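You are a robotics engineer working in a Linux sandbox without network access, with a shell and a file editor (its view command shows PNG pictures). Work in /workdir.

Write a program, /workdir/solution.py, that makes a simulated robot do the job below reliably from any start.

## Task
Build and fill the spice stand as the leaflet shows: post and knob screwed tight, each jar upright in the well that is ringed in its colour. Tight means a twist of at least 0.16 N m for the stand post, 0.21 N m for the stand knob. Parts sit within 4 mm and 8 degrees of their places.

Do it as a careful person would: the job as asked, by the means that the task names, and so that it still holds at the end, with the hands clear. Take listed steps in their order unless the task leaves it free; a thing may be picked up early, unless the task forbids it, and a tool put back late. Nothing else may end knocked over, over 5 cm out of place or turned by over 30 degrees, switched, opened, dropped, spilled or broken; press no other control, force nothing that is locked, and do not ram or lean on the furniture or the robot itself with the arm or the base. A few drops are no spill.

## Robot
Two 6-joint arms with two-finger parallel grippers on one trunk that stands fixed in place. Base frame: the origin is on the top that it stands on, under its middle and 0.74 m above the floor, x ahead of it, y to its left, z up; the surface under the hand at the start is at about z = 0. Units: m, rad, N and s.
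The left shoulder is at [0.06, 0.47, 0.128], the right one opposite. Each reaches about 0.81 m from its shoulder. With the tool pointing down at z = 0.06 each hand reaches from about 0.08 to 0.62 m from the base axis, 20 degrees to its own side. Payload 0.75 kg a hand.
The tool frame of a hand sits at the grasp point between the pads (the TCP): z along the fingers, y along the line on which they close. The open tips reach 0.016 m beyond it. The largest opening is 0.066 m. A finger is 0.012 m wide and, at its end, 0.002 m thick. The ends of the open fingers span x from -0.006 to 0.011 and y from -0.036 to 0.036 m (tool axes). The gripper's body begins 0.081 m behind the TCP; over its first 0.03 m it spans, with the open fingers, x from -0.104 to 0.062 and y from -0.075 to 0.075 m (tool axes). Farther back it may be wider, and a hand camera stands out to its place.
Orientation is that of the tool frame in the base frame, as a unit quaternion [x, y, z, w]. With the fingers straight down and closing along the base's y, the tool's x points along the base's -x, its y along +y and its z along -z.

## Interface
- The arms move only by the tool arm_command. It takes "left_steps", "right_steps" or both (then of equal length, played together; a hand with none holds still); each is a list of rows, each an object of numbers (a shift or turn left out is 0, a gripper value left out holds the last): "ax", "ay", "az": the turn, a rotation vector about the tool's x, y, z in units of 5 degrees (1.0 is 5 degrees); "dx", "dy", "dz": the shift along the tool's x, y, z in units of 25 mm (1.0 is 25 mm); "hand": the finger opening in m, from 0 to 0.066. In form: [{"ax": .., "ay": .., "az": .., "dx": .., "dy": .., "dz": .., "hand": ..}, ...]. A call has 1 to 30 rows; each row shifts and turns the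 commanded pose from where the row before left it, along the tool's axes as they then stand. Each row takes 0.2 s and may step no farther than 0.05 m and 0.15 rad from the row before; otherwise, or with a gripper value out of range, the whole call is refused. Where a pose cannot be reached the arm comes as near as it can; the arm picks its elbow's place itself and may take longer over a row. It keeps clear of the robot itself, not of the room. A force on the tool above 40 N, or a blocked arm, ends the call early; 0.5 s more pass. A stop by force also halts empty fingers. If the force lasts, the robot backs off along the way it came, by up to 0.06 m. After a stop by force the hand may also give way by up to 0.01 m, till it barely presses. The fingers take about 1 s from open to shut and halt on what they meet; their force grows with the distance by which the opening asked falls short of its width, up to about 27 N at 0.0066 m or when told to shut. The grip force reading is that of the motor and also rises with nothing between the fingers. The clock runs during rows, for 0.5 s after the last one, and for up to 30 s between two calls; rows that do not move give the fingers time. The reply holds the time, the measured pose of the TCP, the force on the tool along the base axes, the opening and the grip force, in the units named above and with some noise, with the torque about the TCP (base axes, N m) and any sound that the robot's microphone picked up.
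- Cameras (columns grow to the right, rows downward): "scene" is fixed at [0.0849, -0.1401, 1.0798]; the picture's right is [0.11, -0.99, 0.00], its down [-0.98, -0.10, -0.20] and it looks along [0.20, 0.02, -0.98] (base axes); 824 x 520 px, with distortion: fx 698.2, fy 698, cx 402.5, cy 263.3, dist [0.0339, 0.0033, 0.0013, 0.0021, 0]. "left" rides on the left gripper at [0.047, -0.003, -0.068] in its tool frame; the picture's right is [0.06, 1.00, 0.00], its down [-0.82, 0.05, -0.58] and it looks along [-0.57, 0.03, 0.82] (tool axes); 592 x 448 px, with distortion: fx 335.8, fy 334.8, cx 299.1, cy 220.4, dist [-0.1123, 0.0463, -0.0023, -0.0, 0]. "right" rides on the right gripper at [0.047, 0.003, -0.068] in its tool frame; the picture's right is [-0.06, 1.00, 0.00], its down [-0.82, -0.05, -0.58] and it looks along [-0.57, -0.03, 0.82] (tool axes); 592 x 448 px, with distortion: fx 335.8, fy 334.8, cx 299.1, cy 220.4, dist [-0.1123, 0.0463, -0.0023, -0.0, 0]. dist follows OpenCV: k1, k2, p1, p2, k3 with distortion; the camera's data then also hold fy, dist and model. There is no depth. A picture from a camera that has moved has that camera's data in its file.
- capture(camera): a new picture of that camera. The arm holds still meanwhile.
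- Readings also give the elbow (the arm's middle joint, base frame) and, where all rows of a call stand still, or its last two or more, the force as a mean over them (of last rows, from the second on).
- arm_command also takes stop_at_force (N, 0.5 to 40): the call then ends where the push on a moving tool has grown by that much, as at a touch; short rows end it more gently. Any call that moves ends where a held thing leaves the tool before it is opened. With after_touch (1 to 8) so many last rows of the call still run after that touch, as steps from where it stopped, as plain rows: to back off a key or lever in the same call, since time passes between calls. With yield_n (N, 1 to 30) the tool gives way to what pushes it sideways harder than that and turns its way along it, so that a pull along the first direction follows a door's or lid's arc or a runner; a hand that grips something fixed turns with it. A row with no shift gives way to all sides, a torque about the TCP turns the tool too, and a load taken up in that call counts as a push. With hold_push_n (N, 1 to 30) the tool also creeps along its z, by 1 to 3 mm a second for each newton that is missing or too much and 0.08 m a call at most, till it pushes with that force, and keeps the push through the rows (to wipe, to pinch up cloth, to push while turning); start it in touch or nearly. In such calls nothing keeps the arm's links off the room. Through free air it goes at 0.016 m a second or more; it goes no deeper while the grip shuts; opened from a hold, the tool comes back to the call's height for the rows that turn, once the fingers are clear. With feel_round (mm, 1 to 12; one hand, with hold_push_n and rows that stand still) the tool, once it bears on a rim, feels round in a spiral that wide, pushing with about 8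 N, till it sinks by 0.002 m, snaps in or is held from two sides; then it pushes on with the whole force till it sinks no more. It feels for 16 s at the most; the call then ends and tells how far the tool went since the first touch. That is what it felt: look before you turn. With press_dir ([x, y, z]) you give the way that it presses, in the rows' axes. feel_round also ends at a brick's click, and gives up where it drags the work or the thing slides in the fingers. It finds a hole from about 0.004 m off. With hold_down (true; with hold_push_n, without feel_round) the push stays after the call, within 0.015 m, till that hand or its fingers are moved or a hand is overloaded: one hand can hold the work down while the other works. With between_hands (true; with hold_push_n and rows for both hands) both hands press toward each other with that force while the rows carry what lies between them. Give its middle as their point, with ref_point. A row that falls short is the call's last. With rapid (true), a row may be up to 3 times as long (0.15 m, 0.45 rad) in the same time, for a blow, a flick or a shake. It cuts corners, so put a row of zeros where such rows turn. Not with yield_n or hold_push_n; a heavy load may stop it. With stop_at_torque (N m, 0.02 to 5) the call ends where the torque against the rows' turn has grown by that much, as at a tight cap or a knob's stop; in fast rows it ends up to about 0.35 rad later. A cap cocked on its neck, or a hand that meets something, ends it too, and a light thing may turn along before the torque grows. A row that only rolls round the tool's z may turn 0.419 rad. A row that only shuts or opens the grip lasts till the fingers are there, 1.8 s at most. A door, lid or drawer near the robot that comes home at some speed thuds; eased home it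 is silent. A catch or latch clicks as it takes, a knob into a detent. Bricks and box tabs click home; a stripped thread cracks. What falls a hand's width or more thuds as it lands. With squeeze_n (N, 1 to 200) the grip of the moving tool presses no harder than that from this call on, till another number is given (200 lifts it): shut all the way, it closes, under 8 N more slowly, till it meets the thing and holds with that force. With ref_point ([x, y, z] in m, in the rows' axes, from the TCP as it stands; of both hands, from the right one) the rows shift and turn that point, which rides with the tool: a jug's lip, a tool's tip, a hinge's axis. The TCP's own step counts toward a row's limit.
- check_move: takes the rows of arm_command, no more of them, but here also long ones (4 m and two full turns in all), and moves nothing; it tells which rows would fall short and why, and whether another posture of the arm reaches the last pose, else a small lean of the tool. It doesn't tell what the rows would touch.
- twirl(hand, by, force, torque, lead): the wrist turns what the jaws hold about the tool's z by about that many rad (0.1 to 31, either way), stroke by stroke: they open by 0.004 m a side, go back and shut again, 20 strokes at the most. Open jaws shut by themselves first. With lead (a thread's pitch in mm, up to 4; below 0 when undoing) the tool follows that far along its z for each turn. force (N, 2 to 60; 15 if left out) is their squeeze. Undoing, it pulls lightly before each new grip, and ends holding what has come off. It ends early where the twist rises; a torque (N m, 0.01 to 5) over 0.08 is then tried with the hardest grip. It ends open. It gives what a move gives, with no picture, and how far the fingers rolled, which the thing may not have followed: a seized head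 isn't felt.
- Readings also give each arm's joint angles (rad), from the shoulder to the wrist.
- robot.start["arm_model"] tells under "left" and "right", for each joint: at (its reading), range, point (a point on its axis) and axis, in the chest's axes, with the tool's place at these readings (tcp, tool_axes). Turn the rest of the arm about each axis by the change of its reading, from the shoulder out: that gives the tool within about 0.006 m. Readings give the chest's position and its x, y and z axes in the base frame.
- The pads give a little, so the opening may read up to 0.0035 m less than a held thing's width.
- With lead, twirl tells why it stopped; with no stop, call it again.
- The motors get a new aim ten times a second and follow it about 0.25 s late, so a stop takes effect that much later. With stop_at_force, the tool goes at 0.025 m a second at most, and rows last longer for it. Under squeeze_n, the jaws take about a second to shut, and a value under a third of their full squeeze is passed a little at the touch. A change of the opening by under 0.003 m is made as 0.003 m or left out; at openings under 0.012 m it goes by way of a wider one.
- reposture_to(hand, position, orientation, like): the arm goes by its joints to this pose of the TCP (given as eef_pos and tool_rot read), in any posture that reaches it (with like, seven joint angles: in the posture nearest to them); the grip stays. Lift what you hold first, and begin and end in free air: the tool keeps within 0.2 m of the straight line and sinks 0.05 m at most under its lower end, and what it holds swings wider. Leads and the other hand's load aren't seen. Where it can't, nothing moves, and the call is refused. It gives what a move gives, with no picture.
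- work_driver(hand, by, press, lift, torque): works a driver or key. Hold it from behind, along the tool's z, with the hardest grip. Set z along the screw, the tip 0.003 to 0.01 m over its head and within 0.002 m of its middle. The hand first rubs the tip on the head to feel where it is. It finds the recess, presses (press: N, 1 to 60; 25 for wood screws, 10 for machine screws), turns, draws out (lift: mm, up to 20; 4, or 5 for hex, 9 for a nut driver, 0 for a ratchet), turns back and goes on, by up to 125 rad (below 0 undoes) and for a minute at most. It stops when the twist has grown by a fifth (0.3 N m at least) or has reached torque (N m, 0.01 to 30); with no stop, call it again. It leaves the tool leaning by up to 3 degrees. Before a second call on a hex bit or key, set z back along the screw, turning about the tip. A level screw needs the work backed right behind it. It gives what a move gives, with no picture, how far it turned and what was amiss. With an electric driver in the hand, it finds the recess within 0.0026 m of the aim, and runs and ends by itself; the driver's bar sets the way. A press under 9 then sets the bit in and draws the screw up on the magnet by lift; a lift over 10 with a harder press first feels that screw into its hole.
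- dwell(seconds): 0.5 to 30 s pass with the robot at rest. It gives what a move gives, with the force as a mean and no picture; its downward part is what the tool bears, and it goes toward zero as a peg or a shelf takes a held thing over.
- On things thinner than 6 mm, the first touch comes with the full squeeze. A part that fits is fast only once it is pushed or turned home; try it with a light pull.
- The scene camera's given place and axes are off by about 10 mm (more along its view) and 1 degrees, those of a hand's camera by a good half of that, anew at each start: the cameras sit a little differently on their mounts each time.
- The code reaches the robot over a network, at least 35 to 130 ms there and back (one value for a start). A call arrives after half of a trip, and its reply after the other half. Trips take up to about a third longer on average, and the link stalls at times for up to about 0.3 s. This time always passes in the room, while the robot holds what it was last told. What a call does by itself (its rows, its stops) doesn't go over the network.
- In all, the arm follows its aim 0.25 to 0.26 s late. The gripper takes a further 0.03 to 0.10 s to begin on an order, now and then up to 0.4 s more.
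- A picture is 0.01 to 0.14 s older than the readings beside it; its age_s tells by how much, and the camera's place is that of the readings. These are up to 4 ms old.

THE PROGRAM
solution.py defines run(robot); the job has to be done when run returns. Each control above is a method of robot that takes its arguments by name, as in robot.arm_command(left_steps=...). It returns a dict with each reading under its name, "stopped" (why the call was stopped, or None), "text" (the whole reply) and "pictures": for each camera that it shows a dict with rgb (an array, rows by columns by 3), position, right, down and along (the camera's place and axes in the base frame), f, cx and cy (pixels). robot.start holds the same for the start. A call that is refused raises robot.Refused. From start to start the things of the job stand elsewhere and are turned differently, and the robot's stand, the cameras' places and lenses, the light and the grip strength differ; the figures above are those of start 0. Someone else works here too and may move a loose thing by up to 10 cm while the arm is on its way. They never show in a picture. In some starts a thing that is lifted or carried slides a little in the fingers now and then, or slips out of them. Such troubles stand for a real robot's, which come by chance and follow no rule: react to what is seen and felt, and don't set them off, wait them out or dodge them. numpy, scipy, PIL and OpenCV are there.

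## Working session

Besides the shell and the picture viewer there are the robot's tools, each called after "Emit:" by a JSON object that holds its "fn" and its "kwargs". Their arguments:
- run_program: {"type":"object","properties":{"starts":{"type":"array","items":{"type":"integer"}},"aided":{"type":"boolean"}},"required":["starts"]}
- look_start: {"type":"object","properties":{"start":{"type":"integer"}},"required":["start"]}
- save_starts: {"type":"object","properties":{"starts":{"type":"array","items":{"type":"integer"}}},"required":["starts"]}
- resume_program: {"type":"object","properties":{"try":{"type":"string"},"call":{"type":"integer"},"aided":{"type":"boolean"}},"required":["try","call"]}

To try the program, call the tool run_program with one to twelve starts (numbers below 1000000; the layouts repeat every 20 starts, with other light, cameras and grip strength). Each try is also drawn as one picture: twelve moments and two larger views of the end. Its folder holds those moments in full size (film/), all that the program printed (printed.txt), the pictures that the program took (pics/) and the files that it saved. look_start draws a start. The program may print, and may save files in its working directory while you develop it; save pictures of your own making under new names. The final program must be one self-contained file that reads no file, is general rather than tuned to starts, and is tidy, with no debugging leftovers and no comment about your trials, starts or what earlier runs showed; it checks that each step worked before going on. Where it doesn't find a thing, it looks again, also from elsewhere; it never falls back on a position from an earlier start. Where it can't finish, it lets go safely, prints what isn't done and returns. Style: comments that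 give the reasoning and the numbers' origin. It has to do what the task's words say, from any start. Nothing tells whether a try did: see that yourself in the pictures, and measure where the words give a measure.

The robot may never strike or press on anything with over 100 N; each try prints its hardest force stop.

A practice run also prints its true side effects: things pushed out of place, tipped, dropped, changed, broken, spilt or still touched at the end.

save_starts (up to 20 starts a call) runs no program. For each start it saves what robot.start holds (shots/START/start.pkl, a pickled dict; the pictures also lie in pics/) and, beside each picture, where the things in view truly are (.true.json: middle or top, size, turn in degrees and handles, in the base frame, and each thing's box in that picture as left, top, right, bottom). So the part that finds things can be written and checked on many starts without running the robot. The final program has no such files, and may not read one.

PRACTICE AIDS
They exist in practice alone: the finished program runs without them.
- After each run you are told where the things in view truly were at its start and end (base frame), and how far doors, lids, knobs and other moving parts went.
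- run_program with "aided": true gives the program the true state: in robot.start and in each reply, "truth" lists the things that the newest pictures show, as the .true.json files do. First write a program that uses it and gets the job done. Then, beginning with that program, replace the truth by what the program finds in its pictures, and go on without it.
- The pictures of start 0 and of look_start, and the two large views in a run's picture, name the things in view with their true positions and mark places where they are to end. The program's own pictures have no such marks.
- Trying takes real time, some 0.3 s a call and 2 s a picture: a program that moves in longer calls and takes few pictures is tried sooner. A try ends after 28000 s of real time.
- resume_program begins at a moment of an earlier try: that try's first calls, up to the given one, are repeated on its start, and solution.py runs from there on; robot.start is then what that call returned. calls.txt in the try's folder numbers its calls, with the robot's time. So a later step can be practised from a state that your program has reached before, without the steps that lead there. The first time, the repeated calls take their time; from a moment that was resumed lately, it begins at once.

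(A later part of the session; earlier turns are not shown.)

```bash
cd /workdir && cat src/d_linkage.py src/e_room.py src/f_arm.py
```

```text
# ---------------------------------------------------------------------------------------------
# The arms' geometry

class Linkage:
    """One arm's six joints: waist, shoulder, elbow, forearm roll, wrist pitch and wrist roll.
    The lengths and ranges are those of the robot's arm model."""
    UPPER, CRANK, FORE, HAND = 0.3, 0.05955, 0.3, 0.1997
    LOW = np.array([-2.9, -1.7, 0.0, -2.9, 0.25, -2.95])
    HIGH = np.array([2.9, 1.2, 2.9, 2.9, 2.15, 2.95])

    def __init__(self, shoulder):
        self.shoulder = np.array(shoulder)
        self.offsets, self.sag = np.zeros(6), np.zeros(6)

    def links(self, q):
        """For rows of joint angles: the elbows, the wrists, and the axes of forearm and tool."""
        upper = Rotation.from_euler("ZY", q[:, :2])
        fore = upper * Rotation.from_euler("YZ", q[:, 2:4])
        tool = fore * Rotation.from_euler("YZ", q[:, 4:])
        elbow = self.shoulder + upper.as_matrix() @ (self.CRANK, 0, self.UPPER)
        fore = fore.as_matrix()
        return elbow, elbow + self.FORE * fore[:, :, 2], fore, tool.as_matrix()

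    def tool(self, q):
        _, wrist, _, axes = self.links(q[None])
        return pose(axes[0], wrist[0] + self.HAND * axes[0, :, 2])

    def joints(self, T):
        """The joint angles, elbow up, for a tool pose; stretched out where it is too far."""
        wrist = T[:3, 3] - self.HAND * T[:3, 2] - self.shoulder
        far, upper = np.linalg.norm(wrist), np.hypot(self.UPPER, self.CRANK)
        crank = np.arctan2(self.CRANK, self.UPPER)
        bend = np.arccos(np.clip((far ** 2 - upper ** 2 - self.FORE ** 2)
                                 / (2 * upper * self.FORE), -1, 1))
        stoop = np.arccos(wrist[2] / far) - np.arctan2(self.FORE * np.sin(bend),
                                                       upper + self.FORE * np.cos(bend))
        M = (rot_z(bearing(wrist)) @ rot_y(stoop + bend)).T @ T[:3, :3]
        return np.array([bearing(wrist), stoop - crank, bend + crank, np.arctan2(M[1, 2], M[0, 2]),
                         np.arccos(np.clip(M[2, 2], -1, 1)), np.arctan2(M[2, 1], -M[2, 0])])

    def error(self, q):
        """How far the joints truly are from these readings: each by a fixed offset, and by a
        sag that grows with the lever of the hand's weight about it."""
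        elbow, wrist, fore, tool = (a[0] for a in self.links(q[None]))
        weight = wrist + 0.45 * self.HAND * tool[:, 2]
        level = rot_z(q[0])[:, 1]
        axes = np.array([UP, level, level, fore[:, 2], fore[:, 1], tool[:, 2]])
        levers = weight - np.array([self.shoulder, self.shoulder, elbow, wrist, wrist, wrist])
        return self.offsets + self.sag * (np.cross(levers, -UP) * axes).sum(axis=1)

    def true(self, reading):
        return reading + self.error(reading)

    def reading(self, q):
        return q - self.error(q - self.error(q))


def fit_linkages(sightings, foot):
    """Set the arms' joint errors and camera mounts from their sightings of the foot: for each
    arm, pairs of joint readings and a fit in the camera's frame. Gives the foot's pose, and how
    far the worst sighting is from agreeing with the others, in units of its expected error."""
    # Offsets reach 4 degrees, sag 1 degree; the fingers fix the mount to 0.3 mm and 0.3 degrees.
    of_arm = np.r_[[0.01] * 3, [0.03] * 3, 1e-6, 0.03, 0.05, 0.15, 0.15, 1e-6,
                   [0.0004] * 3, [0.005] * 3]
    spread = np.r_[0.02, 0.02, 0.0002, 1e-6, 1e-6, 0.06, np.tile(of_arm, len(sightings))]
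    # The model explains a sighting to about 0.5 mm and 0.15 degrees.
    scatter = np.diag(np.square([0.0005] * 3 + [0.0025] * 3))
    mounts = {arm: arm.mount for arm in sightings}

    def misses(x):
        x, found = x * spread, []
        to_foot = inverse(foot @ from_vector(x[:6]))
        for arm, values in zip(sightings, np.split(x[6:], len(sightings))):
            linkage = arm.linkage
            linkage.offsets, linkage.sag, on_tool = np.split(values, 3)
            arm.mount = from_vector(on_tool) @ mounts[arm]
            for reading, fit in sightings[arm]:
                miss = to_foot @ linkage.tool(linkage.true(reading)) @ arm.mount @ fit.pose
                found.append(np.linalg.solve(np.linalg.cholesky(fit.covariance + scatter),
                                             to_vector(miss)))
        return np.array(found)

    x = least_squares(lambda x: np.r_[misses(x).ravel(), x], 0 * spread, ftol=1e-3).x
    return foot @ from_vector((x * spread)[:6]), np.linalg.norm(misses(x), axis=1).max()


# ---------------------------------------------------------------------------------------------
# Keeping clear

def box(*spans):
    """Points at most 15 mm apart on the faces of a box with these spans in x, y and z."""
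    points = np.array(list(itertools.product(
        *(np.linspace(a, b, 2 + int(abs(b - a) / 0.015)) for a, b in spans))))
    return points[(points[:, :, None] == np.array(spans)).any(axis=(1, 2))]


def hand_pieces(gap):
    """Points on the convex pieces of the gripper at this opening, in the tool frame: the rail,
    the camera, the housing opposite it, the wrist, and the fingers with their carriages."""
    pieces = [box((-0.027, 0.027), (-0.075, 0.075), (-0.110, -0.081)),
              box((0.036, 0.065), (-0.014, 0.014), (-0.110, -0.070)),
              box((-0.104, -0.045), (-0.026, 0.026), (-0.143, -0.099)),
              skin_of([(0.04, -0.21, -0.14)])[::4]]
    for side in (1, -1):
        span = side * gap / 2, side * (gap / 2 + 0.029)
        pieces += [Fingers(gap).wedge(side), box((-0.029, 0.029), span, (-0.08, -0.066))]
    return pieces


@functools.lru_cache(maxsize=32)
def hand_skin(gap):
    return np.vstack(hand_pieces(gap))


class Room:
    """Where the parts were last seen, and how near a hand would come to anything."""
    TRAY_FLOOR, TRAY_RIM = 0.004, 0.020

    def __init__(self, shoulders):
        self.places, self.hands = {}, {}
        self.stand = {FOOT}  # The parts that are in place, and so move as one.
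        # The camera's pole and the arms' bases.
        self.fixtures = [(np.eye(4), [(0.045, 0.0, 1.2)])]
        self.fixtures += [(shift(x, y), [(0.11, 0.0, 0.05), (0.08, 0.0, 0.19)])
                          for x, y, _ in shoulders]

    def put(self, part, T):
        """Record a sighting. A lean under 3 degrees is taken for the error of the fit, and a
        plate of the stand takes the whole stand along."""
        if lean(T) < 3 * DEG or part in self.stand:
            T = pose(rot_z(bearing(T[:, 0])), apply(T, part.middle) - part.middle)
        if part in self.stand and isinstance(part, Plate):
            T[2, 3] = self.places[part][2, 3]
            move = T @ inverse(self.places[part])
            self.places.update({p: move @ self.places[p] for p in self.stand})
        self.places[part] = T

    def clearance(self, points, floor, ignore=()):
        """For each row of points, their least distance from the things in the room."""
        # The work space begins at the trunk and ends at the back, where the leaflet leans.
        x, z = points[..., 0], points[..., 2]
        least = np.min([z - floor, x - 0.05, 0.9 * (0.51 + 0.45 * z - x)], axis=(0, -1))
        low, high = points.reshape(-1, 3).min(axis=0), points.reshape(-1, 3).max(axis=0)
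        things = [(T, part.solids) for part, T in self.places.items() if part not in ignore]
        things += [(T, [(0.11, -0.21, -0.066), (0.05, -0.066, 0.016)])
                   for side, T in self.hands.items() if side not in ignore]
        for T, solids in things + self.fixtures:
            for radius, bottom, top in solids:
                ends = apply(T, [bottom * UP, top * UP])
                if ((ends.min(axis=0) - high).max() < radius + 0.04
                        and (low - ends.max(axis=0)).max() < radius + 0.04):
                    off = points - T[:3, 3]
                    up = off @ T[:3, 2]
                    out = np.sqrt(np.maximum((off * off).sum(axis=-1) - up ** 2, 0)) - radius
                    beyond = np.maximum(bottom - up, up - top)
                    distance = np.where((out > 0) & (beyond > 0), np.hypot(out, beyond),
                                        np.maximum(out, beyond))
                    least = np.minimum(least, distance.min(axis=-1))
        return least


# ---------------------------------------------------------------------------------------------
# Moving an arm

class Arm:
    """One arm, moved in true joint angles and true poses of the tool."""
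    OPEN = 0.066
    REACH = 0.592   # Shoulder to wrist; nearer to the full 0.606 the joints no longer follow.
    STRETCH = 0.008  # Beyond that reach, for a moment and with less accuracy.
    ROLL = 2.8  # Either way, a little short of the wrist's stops.
    MARGIN = 0.018  # Kept on fast moves, where the tool strays by up to 15 mm.

    def __init__(self, robot, side, linkage, room):
        self.robot, self.side, self.linkage, self.room = robot, side, linkage, room
        self.read(robot.start)
        # Rows are steps from the commanded pose, so the program keeps track of it.
        self.lose_command()
        self.gain = 1.0
        self.given_mount = inverse(self.tool()) @ View(robot.start["pictures"][side]).pose
        self.mount = self.given_mount
        self.held, self.in_hand, self.grip_used = None, None, None
        self.chance = np.random.default_rng(0)

    def read(self, reply):
        # The third reading is no joint, and the left arm's rolls count the other way round.
        signs = (-1, 1, 1, -1, 1, -1) if self.side == "left" else 1
        self.reading = np.delete(reply[self.side + "_joint angles"], 2) * signs
        self.gap = reply[self.side + "_finger_gap"]
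        self.reply = reply
        self.room.hands[self.side] = self.tool()

    def q(self):
        return self.linkage.true(self.reading)

    def tool(self):
        return self.linkage.tool(self.q())

    def capture(self):
        reply = self.robot.capture(camera=self.side)
        return View(reply["pictures"][self.side], self.gain)

    def reading_of(self, view):
        """The joint readings for a picture: its camera's place gives them with more digits."""
        return self.linkage.joints(view.pose @ inverse(self.given_mount))

    def look(self):
        """A picture from the hand's camera, at its true pose and with the fingers blotted out."""
        view = self.capture()
        view.tool = self.linkage.tool(self.linkage.true(self.reading_of(view)))
        view.pose = view.tool @ self.mount
        return view.without(apply(view.tool, Fingers(self.gap).wedge(side)) for side in (1, -1))

    def skin(self):
        """Points on the gripper and on what it holds, in the tool frame."""
        return np.vstack([hand_skin(self.gap)]
                         + ([apply(self.in_hand, self.held.skin)] if self.held else []))

    def clearance(self, q, skin=None, floor=Room.TRAY_RIM, ignore=(), stretch=0.0):
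        """For rows of joint angles, how near the hand and forearm come to anything; negative
        too where the posture is out of the arm's range by more than `stretch`."""
        q = np.atleast_2d(q)
        skin = self.skin() if skin is None else skin
        elbow, wrist, _, axes = self.linkage.links(q)
        hand = (wrist + Linkage.HAND * axes[:, :, 2])[:, None] + skin @ axes.transpose(0, 2, 1)
        forearm = wrist[:, None] + np.linspace(0, 0.3, 4)[:, None] * (elbow - wrist)[:, None]
        least = np.minimum(self.room.clearance(hand, floor, (self.side, *ignore)),
                           self.room.clearance(forearm, floor, [self.side]) - 0.03)
        return np.where(self.slack(q) >= -stretch, least, -1.0)

    def slack(self, q):
        """For rows of joint angles, how far they are inside the arm's range, about in m."""
        q = np.atleast_2d(q) - self.linkage.offsets
        elbow, wrist, _, _ = self.linkage.links(q)
        # check_move shows that the robot keeps its forearms out of this ellipse round its trunk.
        x, y, _ = np.linspace(elbow, wrist, 7).T
        trunk = 0.152 * (np.hypot(x / 0.152, y / 0.316).min(axis=1) - 1) - self.STRETCH - 0.004
        # A wall may stand close beside the shoulder: the elbow doesn't swing out past it.
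        return np.min([0.2 * np.minimum(q - Linkage.LOW, Linkage.HIGH - q).min(axis=1),
                       self.REACH - np.linalg.norm(wrist - self.linkage.shoulder, axis=1), trunk,
                       abs(self.linkage.shoulder[1]) + 0.05 - abs(elbow[:, 1])], axis=0)

    @staticmethod
    def sweep(a, b):
        """About how far the hand's farthest corner travels between two postures."""
        return np.linalg.norm((b - a) * (0.5, 0.5, 0.4, 0.2, 0.22, 0.11), axis=-1)

    def between(self, a, b, step):
        return np.linspace(a, b, 2 + int(self.sweep(a, b) / step))[1:]

    def line(self, start, end, step):
        """Joint angles along the straight line between two poses of the tool."""
        way = to_vector(inverse(start) @ end)
        n = 1 + int(max(np.linalg.norm(way[:3]), 0.15 * np.linalg.norm(way[3:])) / step)
        return np.array([self.linkage.joints(blend(start, end, (i + 1) / n)) for i in range(n)])

    def route(self, goal):
        """The corners of a clear way to a posture: straight, or over one or two chance points."""
        start, skin = self.q(), self.skin()
        stretch = max(0.0, 0.002 - self.slack([start, goal]).min())
        ends = self.clearance([start, goal], skin, stretch=stretch)
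        if ends[1] < 0.002:
            raise Trouble(f"the {self.side} hand has no room where it is to go")

        def clear(a, b):
            q = self.between(a, b, 0.012)
            # The margin may be as small as it is at either end, and grows away from there.
            need = np.minimum(ends[0] + 0.3 * self.sweep(start, q), ends[1] + 0.3 * self.sweep(q, goal))
            return (self.clearance(q, skin, stretch=stretch) >= np.minimum(need - 0.002, self.MARGIN)).all()

        if clear(start, goal):
            return [goal]
        firsts, lasts, ways = [], [], []
        for attempt in range(600):
            T = self.linkage.tool(start + self.chance.choice([0, 0, 0.3, 0.5, 0.7, 1, 1]) * (goal - start))
            aside = self.chance.normal(size=3) * (0.03 + attempt / 4000)
            via = self.linkage.joints(shift(aside[0], aside[1], 1.5 * abs(aside[2])) @ T)
            if self.clearance(via, skin)[0] < self.MARGIN:
                continue
            first, last = clear(start, via), clear(via, goal)
            if first and last:
                ways.append([via])
            elif first:
                ways += [[via, other] for other in lasts[-3:] if clear(via, other)]
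                firsts.append(via)
            elif last:
                ways += [[other, via] for other in firsts[-3:] if clear(other, via)]
                lasts.append(via)
            if len(ways) >= 4:
                break
        if not ways:
            raise Trouble(f"the {self.side} arm found no clear way")
        return min(ways, key=lambda w: self.sweep(np.array([start] + w), np.array(w + [goal])).sum()) + [goal]

    def send(self, rows, **options):
        """Play rows; tells why they were stopped, or None."""
        for i in range(0, len(rows), 30):
            self.read(self.robot.arm_command(**{self.side + "_steps": rows[i:i + 30]}, **options))
            if self.reply["stopped"] or "out of reach" in self.reply["text"]:
                self.lose_command()
                return self.reply["stopped"] or "out of reach"
        return None

    def lose_command(self):
        """The robot has changed the commanded pose by itself, to near the measured one."""
        self.command, self.command_known = self.reading, False
        self.aim, self.turning, self.trim = self.q(), np.zeros(6), np.zeros(3)

    def fix_command(self):
        """Command the present pose outright. Only in free air."""
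        T = self.linkage.tool(self.command)
        self.read(self.robot.reposture_to(
            hand=self.side, position=T[:3, 3].tolist(), like=self.reply[self.side + "_joint angles"],
            orientation=Rotation.from_matrix(T[:3, :3]).as_quat().tolist()))
        self.command_known = True

    def lead(self, q):
        """How far each joint's command must run ahead of it, by the way it last turned. Friction
        and sag were measured by moving to and fro; the shoulder's grow with the arm's reach."""
        wrist = self.linkage.links(q[None])[1][0] - self.linkage.shoulder
        reach = np.hypot(wrist[0], wrist[1])
        sag = np.array([0, 0.005 - 0.061 * reach, -0.006, 0, -0.004, 0])
        friction = np.array([0.003, 0.004 + 0.031 * reach, 0.010, 0.003, 0.006, 0.003])
        return sag + self.turning * friction

    def rows_to(self, command):
        """Rows that take the commanded pose to that of these joint angles."""
        start, end = self.linkage.tool(self.command), self.linkage.tool(command)
        way = to_vector(inverse(start) @ end)
        n = 1 + int(max(np.linalg.norm(way[:3]) / 0.048, np.linalg.norm(way[3:]) / 0.145))
        self.command, rows = command, []
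        for i in range(n):
            move = blend(start, end, i / n)[:3, :3].T @ (end[:3, 3] - start[:3, 3]) / n
            rows.append(dict(zip(("dx", "dy", "dz", "ax", "ay", "az"),
                                 np.r_[move / 0.025, way[3:] / n / (5 * DEG)].tolist())))
        return rows

    def follow(self, path, **options):
        """Lead the joints through these angles, a row each."""
        rows = []
        for q in path:
            moves = abs(q - self.aim) > 0.0015  # One step of the encoders.
            self.turning = np.where(moves, np.sign(q - self.aim), self.turning)
            self.aim = np.where(moves, q, self.aim)
            rows += self.rows_to(self.linkage.reading(q) + self.lead(q))
        return self.send(rows, **options)

    def travel(self, T):
        """Go to a pose by a clear way."""
        self.trim = np.zeros(3)
        for corner in self.route(self.linkage.joints(T)):
            stopped = self.follow(self.between(self.aim, corner, 0.035))
            if stopped:
                raise Trouble(f"the {self.side} arm was stopped on its way: {stopped}")
            if not self.command_known and self.clearance(self.q())[0] > 0.025:
                self.fix_command()

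    def slide(self, *poses, **options):
        """Go slowly along straight lines through these poses."""
        poses = [self.linkage.tool(self.aim)] + [shift(*self.trim) @ T for T in poses]
        return self.follow(np.vstack([self.line(a, b, 0.006) for a, b in zip(poses, poses[1:])]),
                           **options)

    def above(self, T, height):
        """The pose this far above T, or as far as the arm reaches."""
        path = self.line(T, shift(z=height) @ T, 0.002)
        return shift(z=height * np.mean(self.slack(path) > -self.STRETCH)) @ T

    def rise(self, height):
        self.trim = np.zeros(3)
        self.slide(self.above(self.tool(), height))

    def settle(self, T, within, point=(0, 0, 0)):
        """Bring a point of the tool this near to its place, seen from above. Each try comes down
        the same way, so the joints' friction errs alike, and is aimed off by the last error."""
        for _ in range(6):
            off = apply(T, point) - apply(self.tool(), point)
            if np.hypot(off[0], off[1]) < within and abs(off[2]) < 0.003:
                return
            # A third of an error is chance.
            self.trim = np.clip(self.trim + 0.7 * off, -0.012, 0.012)
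            self.slide(self.above(T, 0.008), T)

    def roll(self, angle, step=0.41, **options):
        """Turn the wrist alone, clockwise as seen from behind, in rows of at most this step."""
        n, turn = 1 + int(abs(angle) / step), angle * np.eye(6)[5]
        self.command, self.aim = self.command + turn, self.aim + turn
        return self.send(n * [{"az": angle / n / (5 * DEG)}], **options)

    def grip(self, gap, **options):
        self.send([{"hand": gap}, {}], **options)

    def holds(self, grip):
        # The pads give by up to 3.5 mm, and their slope takes up to 3 mm more.
        return -0.009 < self.gap - grip.width < 0.003

    def park(self):
        """Wait high up before the own shoulder, out of the other arm's way and the camera's."""
        T = pose(facing(0), self.linkage.shoulder + (0.19, 0, 0.14))
        if np.linalg.norm(self.tool()[:3, 3] - T[:3, 3]) > 0.03:
            self.travel(T)

    def shapes(self):
        """Convex hulls that hold the upper arm, the forearm and the hand."""
        elbow, wrist = (a[0] for a in self.linkage.links(self.q()[None])[:2])
        ball = 0.05 * np.vstack([circle(8), UP, -UP])
        return [np.vstack([a + ball, b + ball]) for a, b in
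                ((self.linkage.shoulder, elbow), (elbow, wrist))] + [
                    apply(self.tool(), piece) for piece in hand_pieces(self.gap)]
```

```bash
cd /workdir && cat src/g_lookout.py src/h_plan.py
```

```text
# ---------------------------------------------------------------------------------------------
# Knowing where the parts are

def grid(x, y, step, z=(0, 0)):
    """Points this far apart that fill the spans in x, y and z."""
    spans = (np.linspace(a, b, 1 + int(round((b - a) / step))) for a, b in (x, y, z))
    return np.stack(np.meshgrid(*spans), axis=-1).reshape(-1, 3)


class Lookout:
    """Keeps the room's record true. `unsure` holds the parts that no hand's camera has seen at
    their recorded place, or that one has missed there."""
    TABLE = (0.08, 0.58), (-0.68, 0.58)  # As far as the arms reach, in x and in y.

    def __init__(self, robot, room, arms):
        self.robot, self.room, self.places, self.arms = robot, room, room.places, arms
        self.scene_fix, self.scene_gain = np.eye(4), 1.0
        self.unsure = set(SEATS)

    def make_way(self, arm=None):
        for other in self.arms:
            if other is not arm:
                other.park()

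    def scene(self):
        view = View(self.robot.capture(camera="scene")["pictures"]["scene"], self.scene_gain)
        view.pose = self.scene_fix @ view.pose
        return view.without([shape for arm in self.arms for shape in arm.shapes()]
                            + [apply(T, skin_of(solids[:1])) for T, solids in self.room.fixtures[1:]])

    def viewpoints(self, arm, target, distances, slants):
        """Clear postures in which the camera sees the target just short of the fingertips (27
        degrees from the tool's axis), and where the camera then is."""
        outward, tools = bearing(target - arm.linkage.shoulder), []
        for turn, slant, distance in itertools.product(range(-150, 151, 25), slants, distances):
            axes = facing(outward + turn * DEG, (slant - 27) * DEG)
            eye = target + distance * rot_z(outward + turn * DEG) @ rot_y(-slant * DEG) @ UP
            tools.append(pose(axes, eye - axes @ arm.mount[:3, 3]))
        q = np.array([arm.linkage.joints(T) for T in tools])
        # The fingers stay above the post's height, in case a part stands where none is recorded.
        clear = (arm.clearance(q) > 0.04) & (np.array(tools)[:, 2, 3] > 0.17)
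        return q[clear], (np.array(tools) @ arm.mount)[clear, :3, 3]

    def sight_foot(self, arm):
        """Fit the camera's mount to the fingers, and the foot to nine very different views."""
        self.make_way(arm)
        x, y, _ = target = self.places[FOOT][:3, 3]
        q, _ = self.viewpoints(arm, target, (0.24, 0.3, 0.36), (10, 22, 34, 46, 58))
        if not len(q):
            raise Trouble(f"the {arm.side} hand can't get a view of the foot")
        chosen = [q[arm.sweep(q, np.median(q, axis=0)).argmin()]]
        while len(chosen) < 9:
            chosen.append(q[np.min([arm.sweep(q, c) for c in chosen], axis=0).argmax()])
        views, mounts = [], []
        while chosen:
            nearest = chosen.pop(int(arm.sweep(np.array(chosen), arm.q()).argmin()))
            arm.travel(arm.linkage.tool(nearest))
            views.append(arm.capture())
            mounts.append(to_vector(inverse(arm.linkage.tool(arm.reading)) @ views[-1].pose))
        arm.given_mount = from_vector(np.mean(mounts, axis=0))
        region = (x - 0.18, x + 0.18, y - 0.18, y + 0.18)
        fits = [(view, find_plate(view, FOOT, FOOT.height, region)) for view in views]
        fits = [(view, fit) for view, fit in fits if fit.hits > 120]
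        if len(fits) < 5:
            raise Trouble(f"the {arm.side} camera saw the foot too seldom")
        gain = colour_gain([(view, fit.pose) for view, fit in fits])
        arm.gain = arm.gain * gain
        # In the mean of the pictures only the fingers stay sharp.
        steady = copy.copy(views[0])
        steady.rgb = (np.mean([view.rgb for view in views], axis=0) * gain).astype(np.float32)
        steady.pose = arm.given_mount
        fingers = find_fingers(steady, arm.gap, np.eye(4))
        if fingers.hits < 50:
            raise Trouble(f"the {arm.side} camera doesn't show its fingers clearly")
        arm.mount = inverse(fingers.pose) @ arm.given_mount
        for view, fit in fits:
            fit.pose = inverse(view.pose) @ fit.pose
        return [(arm.reading_of(view), fit) for view, fit in fits]

    def calibrate(self):
        """Calibrate both arms and the scene camera on the foot, and make a first record."""
        self.make_way()
        self.scene_fix = np.eye(4)
        view = self.scene()
        before = self.anywhere(view, FOOT)
        if not before:
            raise Trouble("the foot is not to be seen")
        self.scene_gain = self.scene_gain * colour_gain([(view, before.pose)])
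        self.places[FOOT] = shift(z=FOOT.height)
        self.room.put(FOOT, before.pose)
        sightings = {arm: self.sight_foot(arm) for arm in self.arms}
        foot, worst = fit_linkages(sightings, self.places[FOOT])
        self.make_way()
        view = self.scene()
        after = self.anywhere(view, FOOT)
        if not after or apart(before.pose, after.pose) > 0.004 or worst > 5:
            raise Trouble("the views of the foot don't agree")
        self.room.put(FOOT, foot)
        self.scene_fix = shift(*(foot - after.pose)[:3, 3])
        view.pose = self.scene_fix @ view.pose
        for part in (TIER, *JARS.values(), POST, KNOB):
            fit = self.anywhere(view, part)
            if fit:
                self.room.put(part, fit.pose)

    def uncovered(self, view, part):
        """The view without the parts that may stand before this one."""
        T, eye = self.places[part], view.pose
        things = {**self.places, **{arm.held: arm.tool() @ arm.in_hand
                                    for arm in self.arms if arm.held}}
        hulls = []
        for other, S in things.items():
            higher = apply(S, other.middle)[2] > apply(T, part.middle)[2]
            if Plate in (type(part), type(other)):
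                covers = higher
            else:
                covers = other not in self.places or apart(S, eye) < apart(T, eye)
            if covers and other is not part:
                hulls += [apply(S, skin_of([solid])) for solid in other.solids]
        return view.without(hulls)

    def near(self, view, part, reach=0.012):
        """The fit of a part within this reach of its recorded place, or None; and the share of
        its edges that would show there."""
        T, view = self.places[part], self.uncovered(view, part)
        edges = part.edges(apply(inverse(T), view.pose[:3, 3]))[0]
        shown = view.shows(apply(T, edges))
        if shown * len(edges) < 25:
            return None, shown
        distance = np.linalg.norm(apply(T, part.middle) - view.pose[:3, 3])
        if isinstance(part, Plate):
            spread = [0.005, 0.005, 0.002, 0.008, 0.008, 0.05]
            starts = sorted(grid((-reach, reach), (-reach, reach), reach / 2), key=np.linalg.norm)
            for start in starts:
                fit = fit_edges(view, part, shift(*start) @ T, spread, (10, 5, 3, 1.5))
                if fit.hits >= 20 and fit.share > 0.6:
                    return fit, shown
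            return None, shown
        step = np.clip(distance / 60, 0.002, 0.004)
        feet = T[:3, 3] + grid((-reach, reach), (-reach, reach), step)
        fit = find_turned(view, part, feet, 0 * feet + T[:3, 2], step,
                          [0.01, 0.01, 0.003, 0.04, 0.04, 1e-6], T)
        return (fit if fit and fit.share > 0.45 else None), shown

    def anywhere(self, view, part, wrong=()):
        """Search the table for a part, standing or lying, except at places known to be wrong."""
        if isinstance(part, Plate):
            fit = find_plate(view, part, part.height + 0.002, np.ravel(self.TABLE))
            return fit if fit.hits > 60 else None
        # Other parts and the dark insides of the wells could be taken for it.
        plates = [(p, self.places[p]) for p in (FOOT, TIER) if p in self.places]
        view = view.without(
            [apply(T, p.skin) for p, T in self.places.items() if isinstance(p, Turned)]
            + [apply(T, well + 0.021 * circle(12)) for p, T in plates for well in p.wells.values()])
        fits = []
        for step, axes in ((0.004, [UP]), (0.007, circle(24))):
            spots = grid(*self.TABLE, step) + 0.003 * UP
            for T in wrong:
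                spots = spots[np.linalg.norm(spots[:, :2] - apply(T, part.middle)[:2], axis=1) > 0.02]
            for plate, T in plates:
                over = np.linalg.norm(spots[:, :2] - T[:2, 3], axis=1) < plate.radius
                spots[over, 2] = T[2, 3]
            feet = np.vstack([spots + (1 - axis[2]) * (part.radius * UP - part.height / 2 * axis)
                              for axis in axes])
            loose = 0.02 if len(axes) == 1 else 0.15
            fit = find_turned(view, part, feet, np.repeat(axes, len(spots), axis=0), step,
                              [0.01, 0.01, loose / 15, loose, loose, 1e-6])
            fits += [fit] if fit and fit.share > 0.4 else []
            if fit and fit.share > 0.65:
                break
        return max(fits, key=lambda f: f.share, default=None)

    def review(self, view, parts):
        """Bring the record of these parts up to date from a hand camera's picture."""
        for part in parts:
            if part in self.places:
                fit, shown = self.near(view, part, 0.016 if part in self.unsure else 0.008)
                if fit and shown > 0.35:
                    self.room.put(part, fit.pose)
                    self.unsure.discard(part)
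                elif shown > 0.7:
                    self.unsure.add(part)

    def loose_parts(self, around, reach):
        return [p for p, T in self.places.items()
                if p not in self.room.stand and apart(T, around) < reach]

    def views_of(self, target, ignore=(), distance=0.27, slants=(20, 35, 50), arms=None):
        """Pictures of a point from two sides by each hand in turn, the nearer hand first."""
        for arm in arms or sorted(self.arms, key=lambda a: abs(target - a.linkage.shoulder)[1]):
            self.make_way(arm)
            q, eyes = self.viewpoints(arm, target, [distance], slants)
            if len(q):
                rays = target + np.linspace(0.02, 0.6, 20)[:, None] * (eyes - target)[:, None]
                hidden = self.room.clearance(rays, -1, (arm.side, *ignore)) < 0.01
                cost = hidden + 0.3 * arm.sweep(q, arm.q()) + 0.1 * abs(q[:, 5])
                for _ in range(2):
                    best = q[cost.argmin()]
                    cost += 2 * (arm.sweep(q, best) < 0.15)
                    arm.travel(arm.linkage.tool(best))
                    yield arm.look()

    def inspect(self, part):
        """Go and look at a part and what stands round it; tells whether it is there."""
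        self.unsure.add(part)
        for view in self.views_of(apply(self.places[part], part.middle), [part]):
            self.review(view, {part, *self.loose_parts(self.places[part], 0.2)})
            if part not in self.unsure:
                return True
        return False

    def search_views(self, last):
        """The scene from above, then the table bit by bit from where a part was last known."""
        self.make_way()
        yield self.scene()
        for target in sorted(grid((0.2, 0.44), (-0.6, 0.48), 0.24),
                             key=lambda p: np.linalg.norm(p - last)):
            yield from itertools.islice(self.views_of(target, distance=0.36), 1)
            yield self.scene()

    def find(self, part):
        """Search for a part that is not where it was thought to be."""
        last, wrong = self.places.get(part, self.places[FOOT]), []
        for view in self.search_views(last[:3, 3]):
            for _ in range(2):
                self.places.pop(part, None)
                fit = self.anywhere(view, part, wrong)
                if not fit:
                    break
                self.room.put(part, fit.pose)
                if self.inspect(part):
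                    return
                wrong.append(fit.pose)
        self.places.pop(part, None)
        raise Trouble(f"the {part.name} is not to be found")

    def make_sure(self):
        while self.unsure:
            part = min(self.unsure, key=lambda p: (p not in self.places, p.name))
            if not (part in self.places and self.inspect(part)):
                self.find(part)

    def measure_held(self, arm, view):
        """Measure how a part sits in the fingers: it may have slid, or swung about the line
        between the pads."""
        part = arm.held
        swung = [view.tool @ pose(rot_y(a * DEG), 0.008 * UP) @ shift(z=-0.008) @ arm.in_hand
                 for a in sorted(range(-32, 33, 4), key=abs)]
        if isinstance(part, Plate):
            fit = max((fit_edges(view, part, T, [0.005] * 3 + [0.05] * 3, (16, 8, 4, 2, 1.5))
                       for T in swung[:9]), key=lambda f: f.score)
        else:
            slides = grid((-0.008, 0.008), (0, 0), 0.002, (-0.01, 0.024)) @ view.tool[:3, :3].T
            fit = find_turned(view, part, np.vstack([T[:3, 3] + slides for T in swung]),
                              np.repeat([T[:3, 2] for T in swung], len(slides), axis=0), 0.002,
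                              [0.005] * 3 + [0.06, 0.06, 1e-6], swung[0])
        if not fit or fit.share < 0.55:
            raise Trouble(f"the {part.name} is not seen in the fingers")
        arm.in_hand = inverse(view.tool) @ fit.pose
        return fit


# ---------------------------------------------------------------------------------------------
# Choosing grips

class Grip:
    """A way to hold a part: its pose in the tool frame, its width between the pads, the openings
    before it is taken and after it is let go, and how much less this grip is liked (in m of
    clearance)."""

    def __init__(self, in_hand, width, wide, narrow, cost=0.0):
        self.in_hand, self.width = in_hand, width
        self.wide, self.narrow, self.cost = wide, narrow, cost


def grip_at(point, axes, pad):
    """A part's pose in the tool frame, with this spot of the pads at this point of the part."""
    return inverse(pose(axes, point - axes @ pad))


def grips(part, tilts):
    if part is TIER:
        # By the wall between two wells, with the middle of the tier before the camera and the
        # fingertips 11 mm down in the wells.
        wells = list(TIER.wells.values())
        return [Grip(grip_at((a + b) / 2, facing(bearing(-a - b)), (0.003, 0, Fingers.TIP - 0.011)),
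                     0.025, 0.042, 0.040) for a, b in zip(wells, np.roll(wells, 1, axis=0))]
    # The post's flange and the lower edge of the knob's head lie 10 mm behind the fingertips
    # and on the wrist's axis, ready to be turned. A jar's upper half lies on the pads' middle.
    height, width, pad = {POST: (0.103, 0.042, (0, 0, 0.004)), KNOB: (0.021, 0.032, (0, 0, 0.004))
                          }.get(part, (0.056, 0.040, (0.003, 0, 0.008)))
    # At a tilt of 10 degrees the camera sees a jar's side, and its well under it.
    return [Grip(grip_at(height * UP, facing(0, tilt * DEG), pad), width, width + 0.02,
                 width + 0.012, 0.0001 * abs(tilt - 10)) for tilt in tilts]


def holding_poses(arm, part, T, in_hand):
    """The tool's poses for holding a part at T. A turned part may be taken from any side: the
    first is the one that the hand is turned to now or, if the part lies, has the pads level."""
    if isinstance(part, Plate):
        return np.array([T @ inverse(in_hand)])
    axes = (arm.tool() @ in_hand)[:3, :3]
    if lean(T) > 45 * DEG:
        axes = turn_onto(UP, T[:3, 2]) @ rot_z(bearing(T[:3, 2]))
    axes = turn_onto(axes[:, 2], T[:3, 2]) @ axes
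    return np.array([pose(axes @ rot_z(a * DEG), T[:3, 3]) @ inverse(in_hand)
                     for a in range(0, 360, 15)])


def best_posture(arm, part, T, in_hand, gap, rise):
    """The tool's best pose for holding a part at T, and a rating of the room that the hand has
    there and on its way straight down from `rise` above; None where it has none."""
    tools = holding_poses(arm, part, T, in_hand)
    q = np.array([[arm.linkage.joints(shift(z=z) @ tool) for z in (0, rise / 3, rise)]
                  for tool in tools])
    slack = arm.slack(q.reshape(-1, 6)).reshape(-1, 3)
    inside = (slack[:, 0] > -arm.STRETCH / 2) & (slack[:, 2] > -arm.STRETCH)
    if not inside.any():
        return None, -1.0
    tools, q, slack = tools[inside], q[inside], slack[inside].min(axis=1)
    clear = arm.clearance(q.reshape(-1, 6), hand_skin(gap), Room.TRAY_FLOOR, [part], arm.STRETCH)
    clear = clear.reshape(-1, 3).min(axis=1)
    rating = (np.minimum(clear, 0.014) + 0.3 * np.minimum(slack, 0.02)
              - 0.0015 * abs(q[:, 0, 5]) - 0.003 * arm.sweep(q[:, 0], arm.q()).clip(0, 0.3))
    # A hand that is already there doesn't turn for a small gain.
    there = np.linalg.norm(tools[:, :3, :3] - arm.tool()[:3, :3], axis=(1, 2)) < 0.15
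    there &= apart(T, arm.tool()) < 0.08
    k = np.where(clear > 0.003, rating + 0.004 * there, -1).argmax()
    return (tools[k], rating[k]) if clear[k] > 0.003 else (None, -1.0)


def best_move(arms, part, start, end, tilts):
    """The rating, arm and grip for taking a part from one pose to another, or None."""
    moves = []
    for arm, grip in itertools.product(arms, grips(part, tilts)):
        put, at_end = best_posture(arm, part, end, grip.in_hand, grip.narrow, hover(part))
        if put is not None:
            take, at_start = best_posture(arm, part, start, grip.in_hand, grip.wide, 0.05)
            if take is not None:
                moves.append((min(at_start, at_end) - grip.cost, arm, grip))
    return max(moves, key=lambda m: m[0], default=None)


def hover(part):
    """The height over its seat at which a part is lined up: 5 mm clear of the stud or rim."""
    return SEATS[part][2] + 0.005
```

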